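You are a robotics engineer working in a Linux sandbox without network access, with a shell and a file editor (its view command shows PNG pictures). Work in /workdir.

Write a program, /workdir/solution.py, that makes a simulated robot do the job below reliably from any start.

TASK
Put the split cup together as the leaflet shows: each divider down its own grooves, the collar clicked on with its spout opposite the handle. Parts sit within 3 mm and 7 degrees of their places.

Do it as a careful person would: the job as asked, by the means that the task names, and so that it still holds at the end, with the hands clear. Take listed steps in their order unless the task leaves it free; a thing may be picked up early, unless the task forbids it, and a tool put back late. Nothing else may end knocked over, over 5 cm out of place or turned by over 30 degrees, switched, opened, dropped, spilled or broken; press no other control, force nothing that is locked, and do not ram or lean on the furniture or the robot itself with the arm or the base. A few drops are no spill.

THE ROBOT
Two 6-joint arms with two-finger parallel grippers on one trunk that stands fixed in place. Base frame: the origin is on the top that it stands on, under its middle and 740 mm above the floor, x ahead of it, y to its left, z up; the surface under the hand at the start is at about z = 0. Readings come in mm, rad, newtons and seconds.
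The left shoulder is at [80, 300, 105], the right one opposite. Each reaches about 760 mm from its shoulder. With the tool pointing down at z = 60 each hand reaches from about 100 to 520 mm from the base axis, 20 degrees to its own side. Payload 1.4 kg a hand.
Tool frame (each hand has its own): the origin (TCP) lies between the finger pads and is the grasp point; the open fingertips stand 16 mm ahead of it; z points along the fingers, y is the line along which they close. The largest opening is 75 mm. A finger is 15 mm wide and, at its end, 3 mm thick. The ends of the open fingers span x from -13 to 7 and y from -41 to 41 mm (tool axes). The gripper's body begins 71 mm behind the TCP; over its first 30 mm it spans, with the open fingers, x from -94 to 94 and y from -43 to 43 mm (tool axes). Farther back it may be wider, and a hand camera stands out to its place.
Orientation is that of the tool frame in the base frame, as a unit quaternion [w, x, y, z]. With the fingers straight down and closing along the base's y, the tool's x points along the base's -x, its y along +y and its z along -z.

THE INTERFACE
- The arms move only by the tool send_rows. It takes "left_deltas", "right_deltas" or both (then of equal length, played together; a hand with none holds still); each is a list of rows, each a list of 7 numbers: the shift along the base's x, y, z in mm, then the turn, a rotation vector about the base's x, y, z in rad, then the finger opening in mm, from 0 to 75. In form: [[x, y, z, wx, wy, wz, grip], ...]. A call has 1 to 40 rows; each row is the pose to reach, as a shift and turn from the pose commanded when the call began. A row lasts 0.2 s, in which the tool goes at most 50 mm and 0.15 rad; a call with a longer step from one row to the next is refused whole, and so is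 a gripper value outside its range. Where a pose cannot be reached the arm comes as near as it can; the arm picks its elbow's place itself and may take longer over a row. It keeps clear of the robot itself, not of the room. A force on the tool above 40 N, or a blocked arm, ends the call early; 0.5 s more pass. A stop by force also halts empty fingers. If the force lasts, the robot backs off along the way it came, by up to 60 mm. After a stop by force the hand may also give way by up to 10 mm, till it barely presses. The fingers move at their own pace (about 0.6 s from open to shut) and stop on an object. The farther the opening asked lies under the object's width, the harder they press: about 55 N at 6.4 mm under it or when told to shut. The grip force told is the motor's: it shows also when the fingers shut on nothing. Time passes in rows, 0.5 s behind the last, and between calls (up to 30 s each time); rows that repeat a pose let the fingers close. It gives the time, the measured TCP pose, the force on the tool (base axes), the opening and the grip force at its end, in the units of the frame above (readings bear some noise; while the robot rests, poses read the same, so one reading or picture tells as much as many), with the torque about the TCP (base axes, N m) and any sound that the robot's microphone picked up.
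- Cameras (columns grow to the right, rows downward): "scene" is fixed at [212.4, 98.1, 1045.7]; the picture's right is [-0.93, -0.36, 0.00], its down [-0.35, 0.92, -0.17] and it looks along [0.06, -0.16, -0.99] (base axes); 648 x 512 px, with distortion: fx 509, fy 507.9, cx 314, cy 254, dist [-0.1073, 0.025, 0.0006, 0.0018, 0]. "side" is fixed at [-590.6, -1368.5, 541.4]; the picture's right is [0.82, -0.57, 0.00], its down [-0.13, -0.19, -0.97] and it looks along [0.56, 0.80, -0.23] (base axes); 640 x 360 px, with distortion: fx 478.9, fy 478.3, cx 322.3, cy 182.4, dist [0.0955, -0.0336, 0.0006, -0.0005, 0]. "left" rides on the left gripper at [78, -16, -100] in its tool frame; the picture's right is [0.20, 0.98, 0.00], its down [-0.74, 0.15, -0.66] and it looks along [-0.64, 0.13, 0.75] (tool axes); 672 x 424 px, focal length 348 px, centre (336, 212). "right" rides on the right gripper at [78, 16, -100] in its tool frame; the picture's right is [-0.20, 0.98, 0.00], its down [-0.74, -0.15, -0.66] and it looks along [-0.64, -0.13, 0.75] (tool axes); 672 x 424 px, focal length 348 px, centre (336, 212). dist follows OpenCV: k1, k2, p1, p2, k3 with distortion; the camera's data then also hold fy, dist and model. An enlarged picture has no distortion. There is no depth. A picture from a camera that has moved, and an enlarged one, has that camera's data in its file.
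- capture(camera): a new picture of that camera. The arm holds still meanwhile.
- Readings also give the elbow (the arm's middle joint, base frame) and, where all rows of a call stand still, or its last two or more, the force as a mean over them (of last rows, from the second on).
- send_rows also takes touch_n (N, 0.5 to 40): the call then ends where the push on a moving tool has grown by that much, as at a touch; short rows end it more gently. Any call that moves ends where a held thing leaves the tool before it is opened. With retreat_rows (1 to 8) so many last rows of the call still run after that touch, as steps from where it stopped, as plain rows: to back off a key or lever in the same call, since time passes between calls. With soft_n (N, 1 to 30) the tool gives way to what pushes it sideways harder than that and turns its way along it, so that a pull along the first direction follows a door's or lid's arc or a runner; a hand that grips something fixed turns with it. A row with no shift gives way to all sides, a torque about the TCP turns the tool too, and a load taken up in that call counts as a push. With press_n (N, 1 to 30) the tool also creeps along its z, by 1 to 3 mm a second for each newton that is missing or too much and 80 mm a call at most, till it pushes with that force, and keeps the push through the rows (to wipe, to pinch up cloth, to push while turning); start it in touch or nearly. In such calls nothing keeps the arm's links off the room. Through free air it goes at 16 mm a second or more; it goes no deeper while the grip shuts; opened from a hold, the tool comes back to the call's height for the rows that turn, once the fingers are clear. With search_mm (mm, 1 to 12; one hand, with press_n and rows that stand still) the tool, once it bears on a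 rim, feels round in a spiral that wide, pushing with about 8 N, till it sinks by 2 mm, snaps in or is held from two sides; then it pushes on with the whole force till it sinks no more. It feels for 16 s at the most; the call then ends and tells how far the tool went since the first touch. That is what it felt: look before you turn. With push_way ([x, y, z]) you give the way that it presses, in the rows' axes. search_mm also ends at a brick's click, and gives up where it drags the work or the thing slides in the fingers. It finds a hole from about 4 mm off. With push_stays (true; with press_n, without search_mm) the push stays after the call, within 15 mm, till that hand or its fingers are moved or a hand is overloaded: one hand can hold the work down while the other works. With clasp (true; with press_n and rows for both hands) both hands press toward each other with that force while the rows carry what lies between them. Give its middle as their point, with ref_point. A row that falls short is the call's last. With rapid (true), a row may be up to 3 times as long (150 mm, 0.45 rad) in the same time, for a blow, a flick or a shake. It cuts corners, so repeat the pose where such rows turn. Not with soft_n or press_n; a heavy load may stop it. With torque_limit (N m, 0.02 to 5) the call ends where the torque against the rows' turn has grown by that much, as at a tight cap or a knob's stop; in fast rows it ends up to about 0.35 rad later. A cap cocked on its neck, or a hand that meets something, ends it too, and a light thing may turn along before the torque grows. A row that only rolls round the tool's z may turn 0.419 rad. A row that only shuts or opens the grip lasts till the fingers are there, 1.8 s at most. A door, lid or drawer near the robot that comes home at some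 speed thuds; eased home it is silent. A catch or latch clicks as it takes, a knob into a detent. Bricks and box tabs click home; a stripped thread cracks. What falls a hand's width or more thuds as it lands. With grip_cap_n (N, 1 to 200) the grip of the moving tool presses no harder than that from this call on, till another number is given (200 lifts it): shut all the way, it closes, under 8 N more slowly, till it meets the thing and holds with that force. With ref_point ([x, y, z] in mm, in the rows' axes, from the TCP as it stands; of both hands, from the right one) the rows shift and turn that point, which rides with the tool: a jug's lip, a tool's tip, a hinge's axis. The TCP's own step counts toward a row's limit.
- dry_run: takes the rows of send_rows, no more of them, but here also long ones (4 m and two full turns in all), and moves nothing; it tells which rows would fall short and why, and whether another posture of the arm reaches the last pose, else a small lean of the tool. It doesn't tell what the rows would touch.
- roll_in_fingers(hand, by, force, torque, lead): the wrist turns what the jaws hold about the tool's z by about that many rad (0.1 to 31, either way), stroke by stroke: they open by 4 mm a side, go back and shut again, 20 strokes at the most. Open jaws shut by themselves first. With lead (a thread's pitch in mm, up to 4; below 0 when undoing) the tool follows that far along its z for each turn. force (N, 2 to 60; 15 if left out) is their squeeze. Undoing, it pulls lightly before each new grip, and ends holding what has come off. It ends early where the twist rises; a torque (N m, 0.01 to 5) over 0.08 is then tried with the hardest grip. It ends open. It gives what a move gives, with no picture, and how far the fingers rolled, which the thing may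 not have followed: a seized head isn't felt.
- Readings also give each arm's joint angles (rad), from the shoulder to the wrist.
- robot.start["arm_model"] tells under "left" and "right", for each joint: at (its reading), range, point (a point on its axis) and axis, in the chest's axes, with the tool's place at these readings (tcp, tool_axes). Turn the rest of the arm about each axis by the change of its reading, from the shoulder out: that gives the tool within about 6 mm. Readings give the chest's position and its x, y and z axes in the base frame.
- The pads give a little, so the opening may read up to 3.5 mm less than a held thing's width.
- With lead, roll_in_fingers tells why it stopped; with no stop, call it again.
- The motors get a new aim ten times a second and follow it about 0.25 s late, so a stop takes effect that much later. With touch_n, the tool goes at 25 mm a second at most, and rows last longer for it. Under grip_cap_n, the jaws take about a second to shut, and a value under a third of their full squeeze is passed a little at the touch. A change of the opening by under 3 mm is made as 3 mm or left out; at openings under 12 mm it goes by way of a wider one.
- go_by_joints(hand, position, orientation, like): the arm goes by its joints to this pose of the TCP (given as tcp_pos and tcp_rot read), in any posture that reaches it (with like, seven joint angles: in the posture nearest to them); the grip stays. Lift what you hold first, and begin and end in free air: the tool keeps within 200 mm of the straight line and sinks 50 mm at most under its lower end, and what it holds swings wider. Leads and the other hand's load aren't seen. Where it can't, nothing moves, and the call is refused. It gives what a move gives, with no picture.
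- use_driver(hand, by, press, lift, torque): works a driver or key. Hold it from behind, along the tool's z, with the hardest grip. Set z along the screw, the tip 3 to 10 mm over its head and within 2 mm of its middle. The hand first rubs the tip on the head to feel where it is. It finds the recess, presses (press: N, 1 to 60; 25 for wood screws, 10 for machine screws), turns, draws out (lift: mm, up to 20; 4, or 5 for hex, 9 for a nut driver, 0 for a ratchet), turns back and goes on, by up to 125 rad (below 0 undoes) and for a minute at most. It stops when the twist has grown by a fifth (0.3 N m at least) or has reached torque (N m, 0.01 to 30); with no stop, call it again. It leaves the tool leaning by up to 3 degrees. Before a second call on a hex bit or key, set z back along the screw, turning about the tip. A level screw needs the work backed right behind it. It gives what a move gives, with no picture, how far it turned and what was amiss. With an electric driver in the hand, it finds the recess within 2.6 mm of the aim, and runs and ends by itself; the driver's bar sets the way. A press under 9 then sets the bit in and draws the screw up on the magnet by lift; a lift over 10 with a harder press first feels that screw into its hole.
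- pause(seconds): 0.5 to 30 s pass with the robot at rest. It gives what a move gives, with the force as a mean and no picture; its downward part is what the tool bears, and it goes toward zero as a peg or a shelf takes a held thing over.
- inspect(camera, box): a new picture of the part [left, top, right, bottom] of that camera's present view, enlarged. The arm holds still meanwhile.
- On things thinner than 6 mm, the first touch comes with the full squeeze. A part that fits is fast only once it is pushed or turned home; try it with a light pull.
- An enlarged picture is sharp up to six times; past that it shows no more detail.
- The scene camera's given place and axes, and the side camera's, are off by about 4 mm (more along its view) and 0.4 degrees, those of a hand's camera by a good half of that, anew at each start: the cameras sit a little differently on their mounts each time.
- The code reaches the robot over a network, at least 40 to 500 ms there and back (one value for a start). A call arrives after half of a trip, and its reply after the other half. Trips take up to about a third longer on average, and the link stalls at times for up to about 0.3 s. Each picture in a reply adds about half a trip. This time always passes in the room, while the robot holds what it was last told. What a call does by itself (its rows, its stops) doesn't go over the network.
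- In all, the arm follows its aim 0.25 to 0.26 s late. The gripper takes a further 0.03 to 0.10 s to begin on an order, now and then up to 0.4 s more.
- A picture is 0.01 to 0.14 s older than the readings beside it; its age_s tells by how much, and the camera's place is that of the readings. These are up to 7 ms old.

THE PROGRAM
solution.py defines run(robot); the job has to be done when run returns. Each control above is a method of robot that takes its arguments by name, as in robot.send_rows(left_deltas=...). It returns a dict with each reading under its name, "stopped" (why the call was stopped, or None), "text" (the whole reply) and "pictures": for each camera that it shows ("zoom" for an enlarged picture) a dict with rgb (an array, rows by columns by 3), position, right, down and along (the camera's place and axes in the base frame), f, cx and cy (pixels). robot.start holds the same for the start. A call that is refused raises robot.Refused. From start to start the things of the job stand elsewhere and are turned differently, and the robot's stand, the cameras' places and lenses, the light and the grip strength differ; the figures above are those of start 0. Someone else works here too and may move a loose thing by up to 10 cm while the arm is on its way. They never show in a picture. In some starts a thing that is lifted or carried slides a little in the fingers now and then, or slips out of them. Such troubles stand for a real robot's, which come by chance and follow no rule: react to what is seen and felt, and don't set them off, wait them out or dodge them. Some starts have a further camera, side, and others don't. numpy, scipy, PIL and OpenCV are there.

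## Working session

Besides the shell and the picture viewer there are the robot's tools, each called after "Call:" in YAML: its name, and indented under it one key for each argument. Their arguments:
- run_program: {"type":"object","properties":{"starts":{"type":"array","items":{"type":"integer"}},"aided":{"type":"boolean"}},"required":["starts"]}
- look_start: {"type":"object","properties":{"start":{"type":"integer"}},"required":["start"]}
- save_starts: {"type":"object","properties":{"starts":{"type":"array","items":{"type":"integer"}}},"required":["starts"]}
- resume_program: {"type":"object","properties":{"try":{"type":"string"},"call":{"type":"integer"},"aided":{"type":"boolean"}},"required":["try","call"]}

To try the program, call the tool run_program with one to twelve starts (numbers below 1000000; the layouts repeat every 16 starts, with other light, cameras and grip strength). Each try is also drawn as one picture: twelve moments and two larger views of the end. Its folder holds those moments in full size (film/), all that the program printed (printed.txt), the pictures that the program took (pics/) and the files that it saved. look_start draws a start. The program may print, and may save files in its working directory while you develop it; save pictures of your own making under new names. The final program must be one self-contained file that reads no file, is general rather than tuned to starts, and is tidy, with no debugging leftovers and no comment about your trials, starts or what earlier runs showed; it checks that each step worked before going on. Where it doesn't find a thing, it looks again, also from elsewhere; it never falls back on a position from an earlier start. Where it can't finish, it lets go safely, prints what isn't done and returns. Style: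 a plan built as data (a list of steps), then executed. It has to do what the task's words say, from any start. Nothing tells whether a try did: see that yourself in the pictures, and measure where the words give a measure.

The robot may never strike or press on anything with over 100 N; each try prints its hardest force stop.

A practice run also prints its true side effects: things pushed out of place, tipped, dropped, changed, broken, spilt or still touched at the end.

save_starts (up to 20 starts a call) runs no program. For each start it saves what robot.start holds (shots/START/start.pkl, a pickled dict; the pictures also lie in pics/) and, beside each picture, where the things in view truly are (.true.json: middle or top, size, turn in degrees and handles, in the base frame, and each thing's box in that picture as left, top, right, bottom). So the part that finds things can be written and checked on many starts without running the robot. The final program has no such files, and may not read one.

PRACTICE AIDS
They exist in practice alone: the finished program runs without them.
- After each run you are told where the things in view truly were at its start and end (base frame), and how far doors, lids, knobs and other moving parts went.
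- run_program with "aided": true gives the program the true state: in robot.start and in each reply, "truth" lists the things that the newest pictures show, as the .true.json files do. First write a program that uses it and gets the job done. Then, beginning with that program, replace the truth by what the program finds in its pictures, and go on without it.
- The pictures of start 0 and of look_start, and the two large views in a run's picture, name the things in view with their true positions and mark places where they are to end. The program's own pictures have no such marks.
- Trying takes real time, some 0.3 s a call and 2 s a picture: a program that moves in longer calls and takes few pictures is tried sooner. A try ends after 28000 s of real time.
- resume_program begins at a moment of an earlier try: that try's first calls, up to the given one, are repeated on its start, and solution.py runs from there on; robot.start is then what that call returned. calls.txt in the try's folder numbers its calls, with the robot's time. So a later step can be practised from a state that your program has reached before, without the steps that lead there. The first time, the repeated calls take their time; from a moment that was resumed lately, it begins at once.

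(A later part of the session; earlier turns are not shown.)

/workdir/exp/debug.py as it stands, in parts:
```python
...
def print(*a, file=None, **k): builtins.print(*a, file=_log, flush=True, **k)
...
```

```bash
cd /workdir && cmp solution.py final_a.py; cat > /tmp/m.py <<'EOF'
import numpy as np
# purple, teal, teal, pink, pink, handle, comb, collar: x, y, z, turn (true values at the end)
E={125:"339 -57 59 -91 356 -59 59 -91 323 -58 59 -91 373 -58 59 -91 305 -57 59 -91 341 24 51 -91 338 -120 115 -91 339 -69 99 -91",
126:"342 -59 59 -90 325 -59 59 -90 358 -58 59 -90 308 -57 59 -90 376 -58 59 -90 342 24 51 -90 341 -120 115 -90 342 -70 99 -90",
127:"340 -58 59 -91 324 -59 59 -91 358 -60 59 -91 307 -57 59 -91 374 -59 59 -91 342 24 51 -91 340 -120 115 89 340 -70 99 -91",
128:"338 -58 59 -91 321 -58 59 -91 355 -59 59 -91 304 -58 59 -91 372 -59 59 -91 339 24 51 -91 337 -121 115 89 338 -70 99 -91",
129:"360 -159 59 -44 372 -147 59 -44 350 -172 59 -44 385 -136 59 -44 338 -184 59 -44 302 -102 51 -44 407 -201 115 137 369 -167 99 -43",
130:"343 -57 59 -90 326 -57 59 -90 360 -57 59 -90 309 -56 59 -90 377 -57 59 -90 344 25 51 -90 344 -120 115 -89 343 -69 99 -90",
131:"340 -61 59 -90 323 -59 59 -90 357 -60 59 -90 306 -59 59 -90 374 -59 59 -90 340 23 51 -90 339 -121 115 90 340 -71 99 -90",
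132:"339 -58 59 -89 322 -58 59 -89 357 -59 59 -89 306 -58 59 -89 373 -58 59 -89 338 24 51 -89 339 -120 115 -89 339 -70 99 -89",
133:"340 -58 59 -89 324 -59 59 -89 358 -60 59 -89 307 -59 59 -90 375 -60 59 -90 340 24 51 -89 341 -121 115 -90 341 -70 99 -90",
134:"352 -157 59 -45 363 -144 59 -45 340 -169 59 -45 375 -132 59 -45 327 -181 59 -45 293 -98 51 -45 396 -199 115 136 360 -164 99 -44",
135:"341 -62 59 -92 324 -60 59 -92 358 -62 59 -92 308 -61 59 -92 375 -63 59 -92 344 21 51 -92 339 -123 115 -92 341 -72 99 -92",
139:"357 -161 59 -46 369 -149 59 -46 344 -173 59 -46 381 -138 59 -46 333 -185 59 -46 299 -101 51 -46 398 -207 115 132 364 -169 99 -48"}
for n,s in E.items():
    P=np.array(s.split(),float).reshape(8,4); a=np.radians(np.median(P[:5,3])); R=np.array([[np.cos(a),np.sin(a)],[-np.sin(a),np.cos(a)]])
    ca=np.radians(P[7,3]); axis=P[7,:2]-11.3*np.array([np.cos(ca),np.sin(ca)]); L=(P[:,:2]-axis)@R.T
    W=np.array([(0,0),(0,17),(0,17),(0,34),(0,34),(-82.75,0),(62,0),(11.3,0)],float); W[:,1]*=np.sign(L[:,1])
    e=np.linalg.norm(L-W,axis=1); t=np.abs((P[:,3]-np.degrees(a)+90)%180-90)
    print(n,f'worst {e.max():.1f} mm, {t.max():.0f} deg', 'sides ok' if L[1,1]*L[2,1]<0 and L[3,1]*L[4,1]<0 else 'SIDES', P[:,2].astype(int))
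EOF
python3 /tmp/m.py; for d in runs/035_*; do echo -n "$(basename $d): "; cat $d/printed.txt | tr '\n' ' '; echo; done; ls runs/035_start129/film | tail -4
```

```text
125 worst 1.1 mm, 0 deg sides ok [ 59  59  59  59  59  51 115  99]
126 worst 1.7 mm, 0 deg sides ok [ 59  59  59  59  59  51 115  99]
127 worst 1.4 mm, 0 deg sides ok [ 59  59  59  59  59  51 115  99]
128 worst 0.7 mm, 0 deg sides ok [ 59  59  59  59  59  51 115  99]
129 worst 2.2 mm, 1 deg sides ok [ 59  59  59  59  59  51 115  99]
130 worst 1.7 mm, 1 deg sides ok [ 59  59  59  59  59  51 115  99]
131 worst 1.3 mm, 0 deg sides ok [ 59  59  59  59  59  51 115  99]
132 worst 1.8 mm, 0 deg sides ok [ 59  59  59  59  59  51 115  99]
133 worst 1.9 mm, 1 deg sides ok [ 59  59  59  59  59  51 115  99]
134 worst 1.2 mm, 1 deg sides ok [ 59  59  59  59  59  51 115  99]
135 worst 1.6 mm, 0 deg sides ok [ 59  59  59  59  59  51 115  99]
139 worst 2.3 mm, 2 deg sides ok [ 59  59  59  59  59  51 115  99]
035_start125: 
035_start126: 
035_start127: 
035_start128: 
035_start129: Trying again: the right arm cannot reach there. 
035_start130: 
035_start131: 
035_start132: 
035_start133: 
035_start134: 
035_start135: 
035_start139: 
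08_285s.png
09_355s.png
10_430s.png
11_521s.png
```

View /workdir/runs/035_start129/film.png

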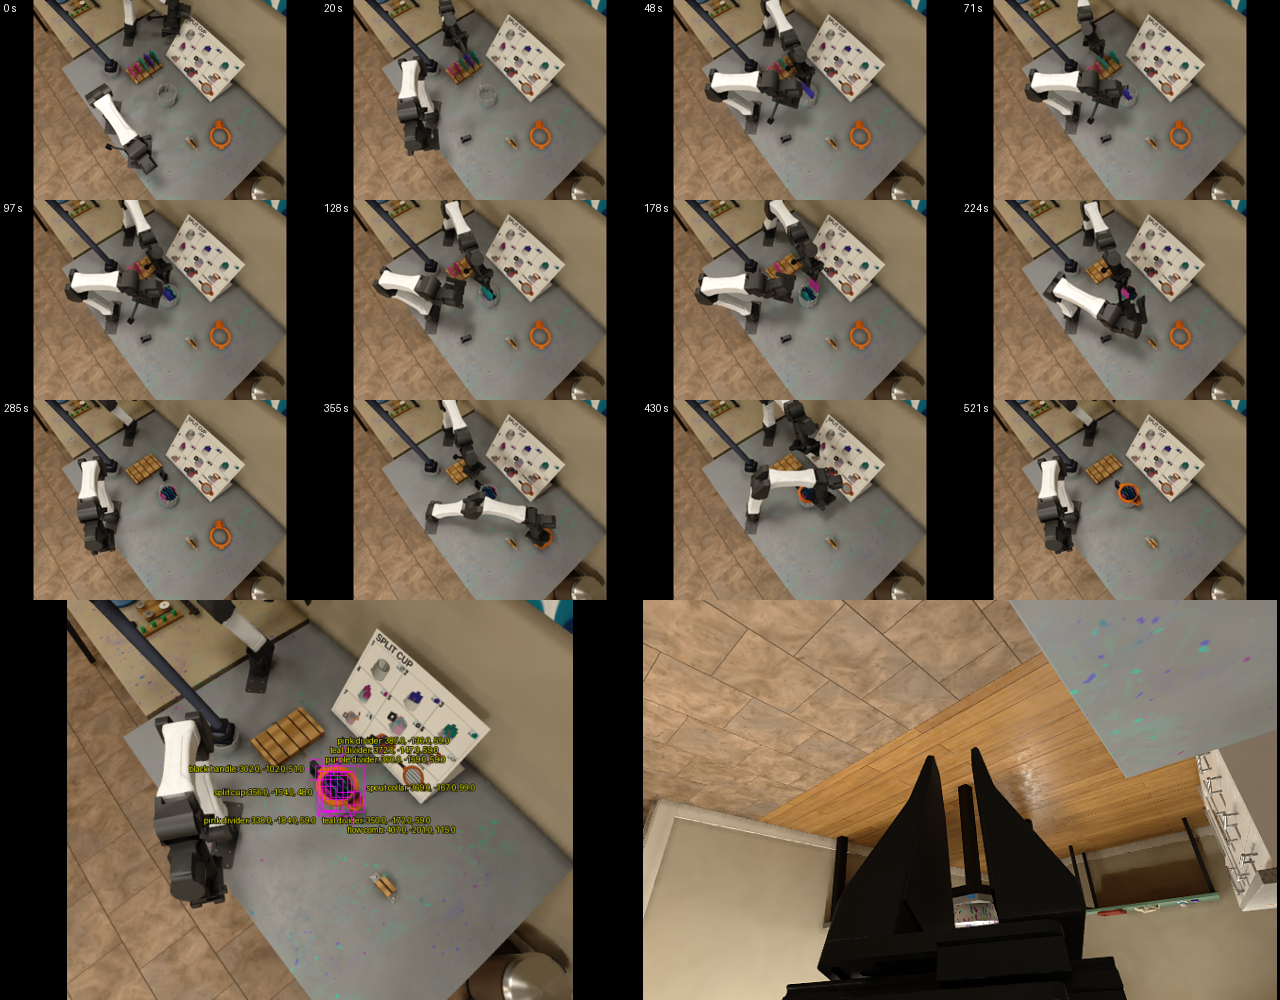

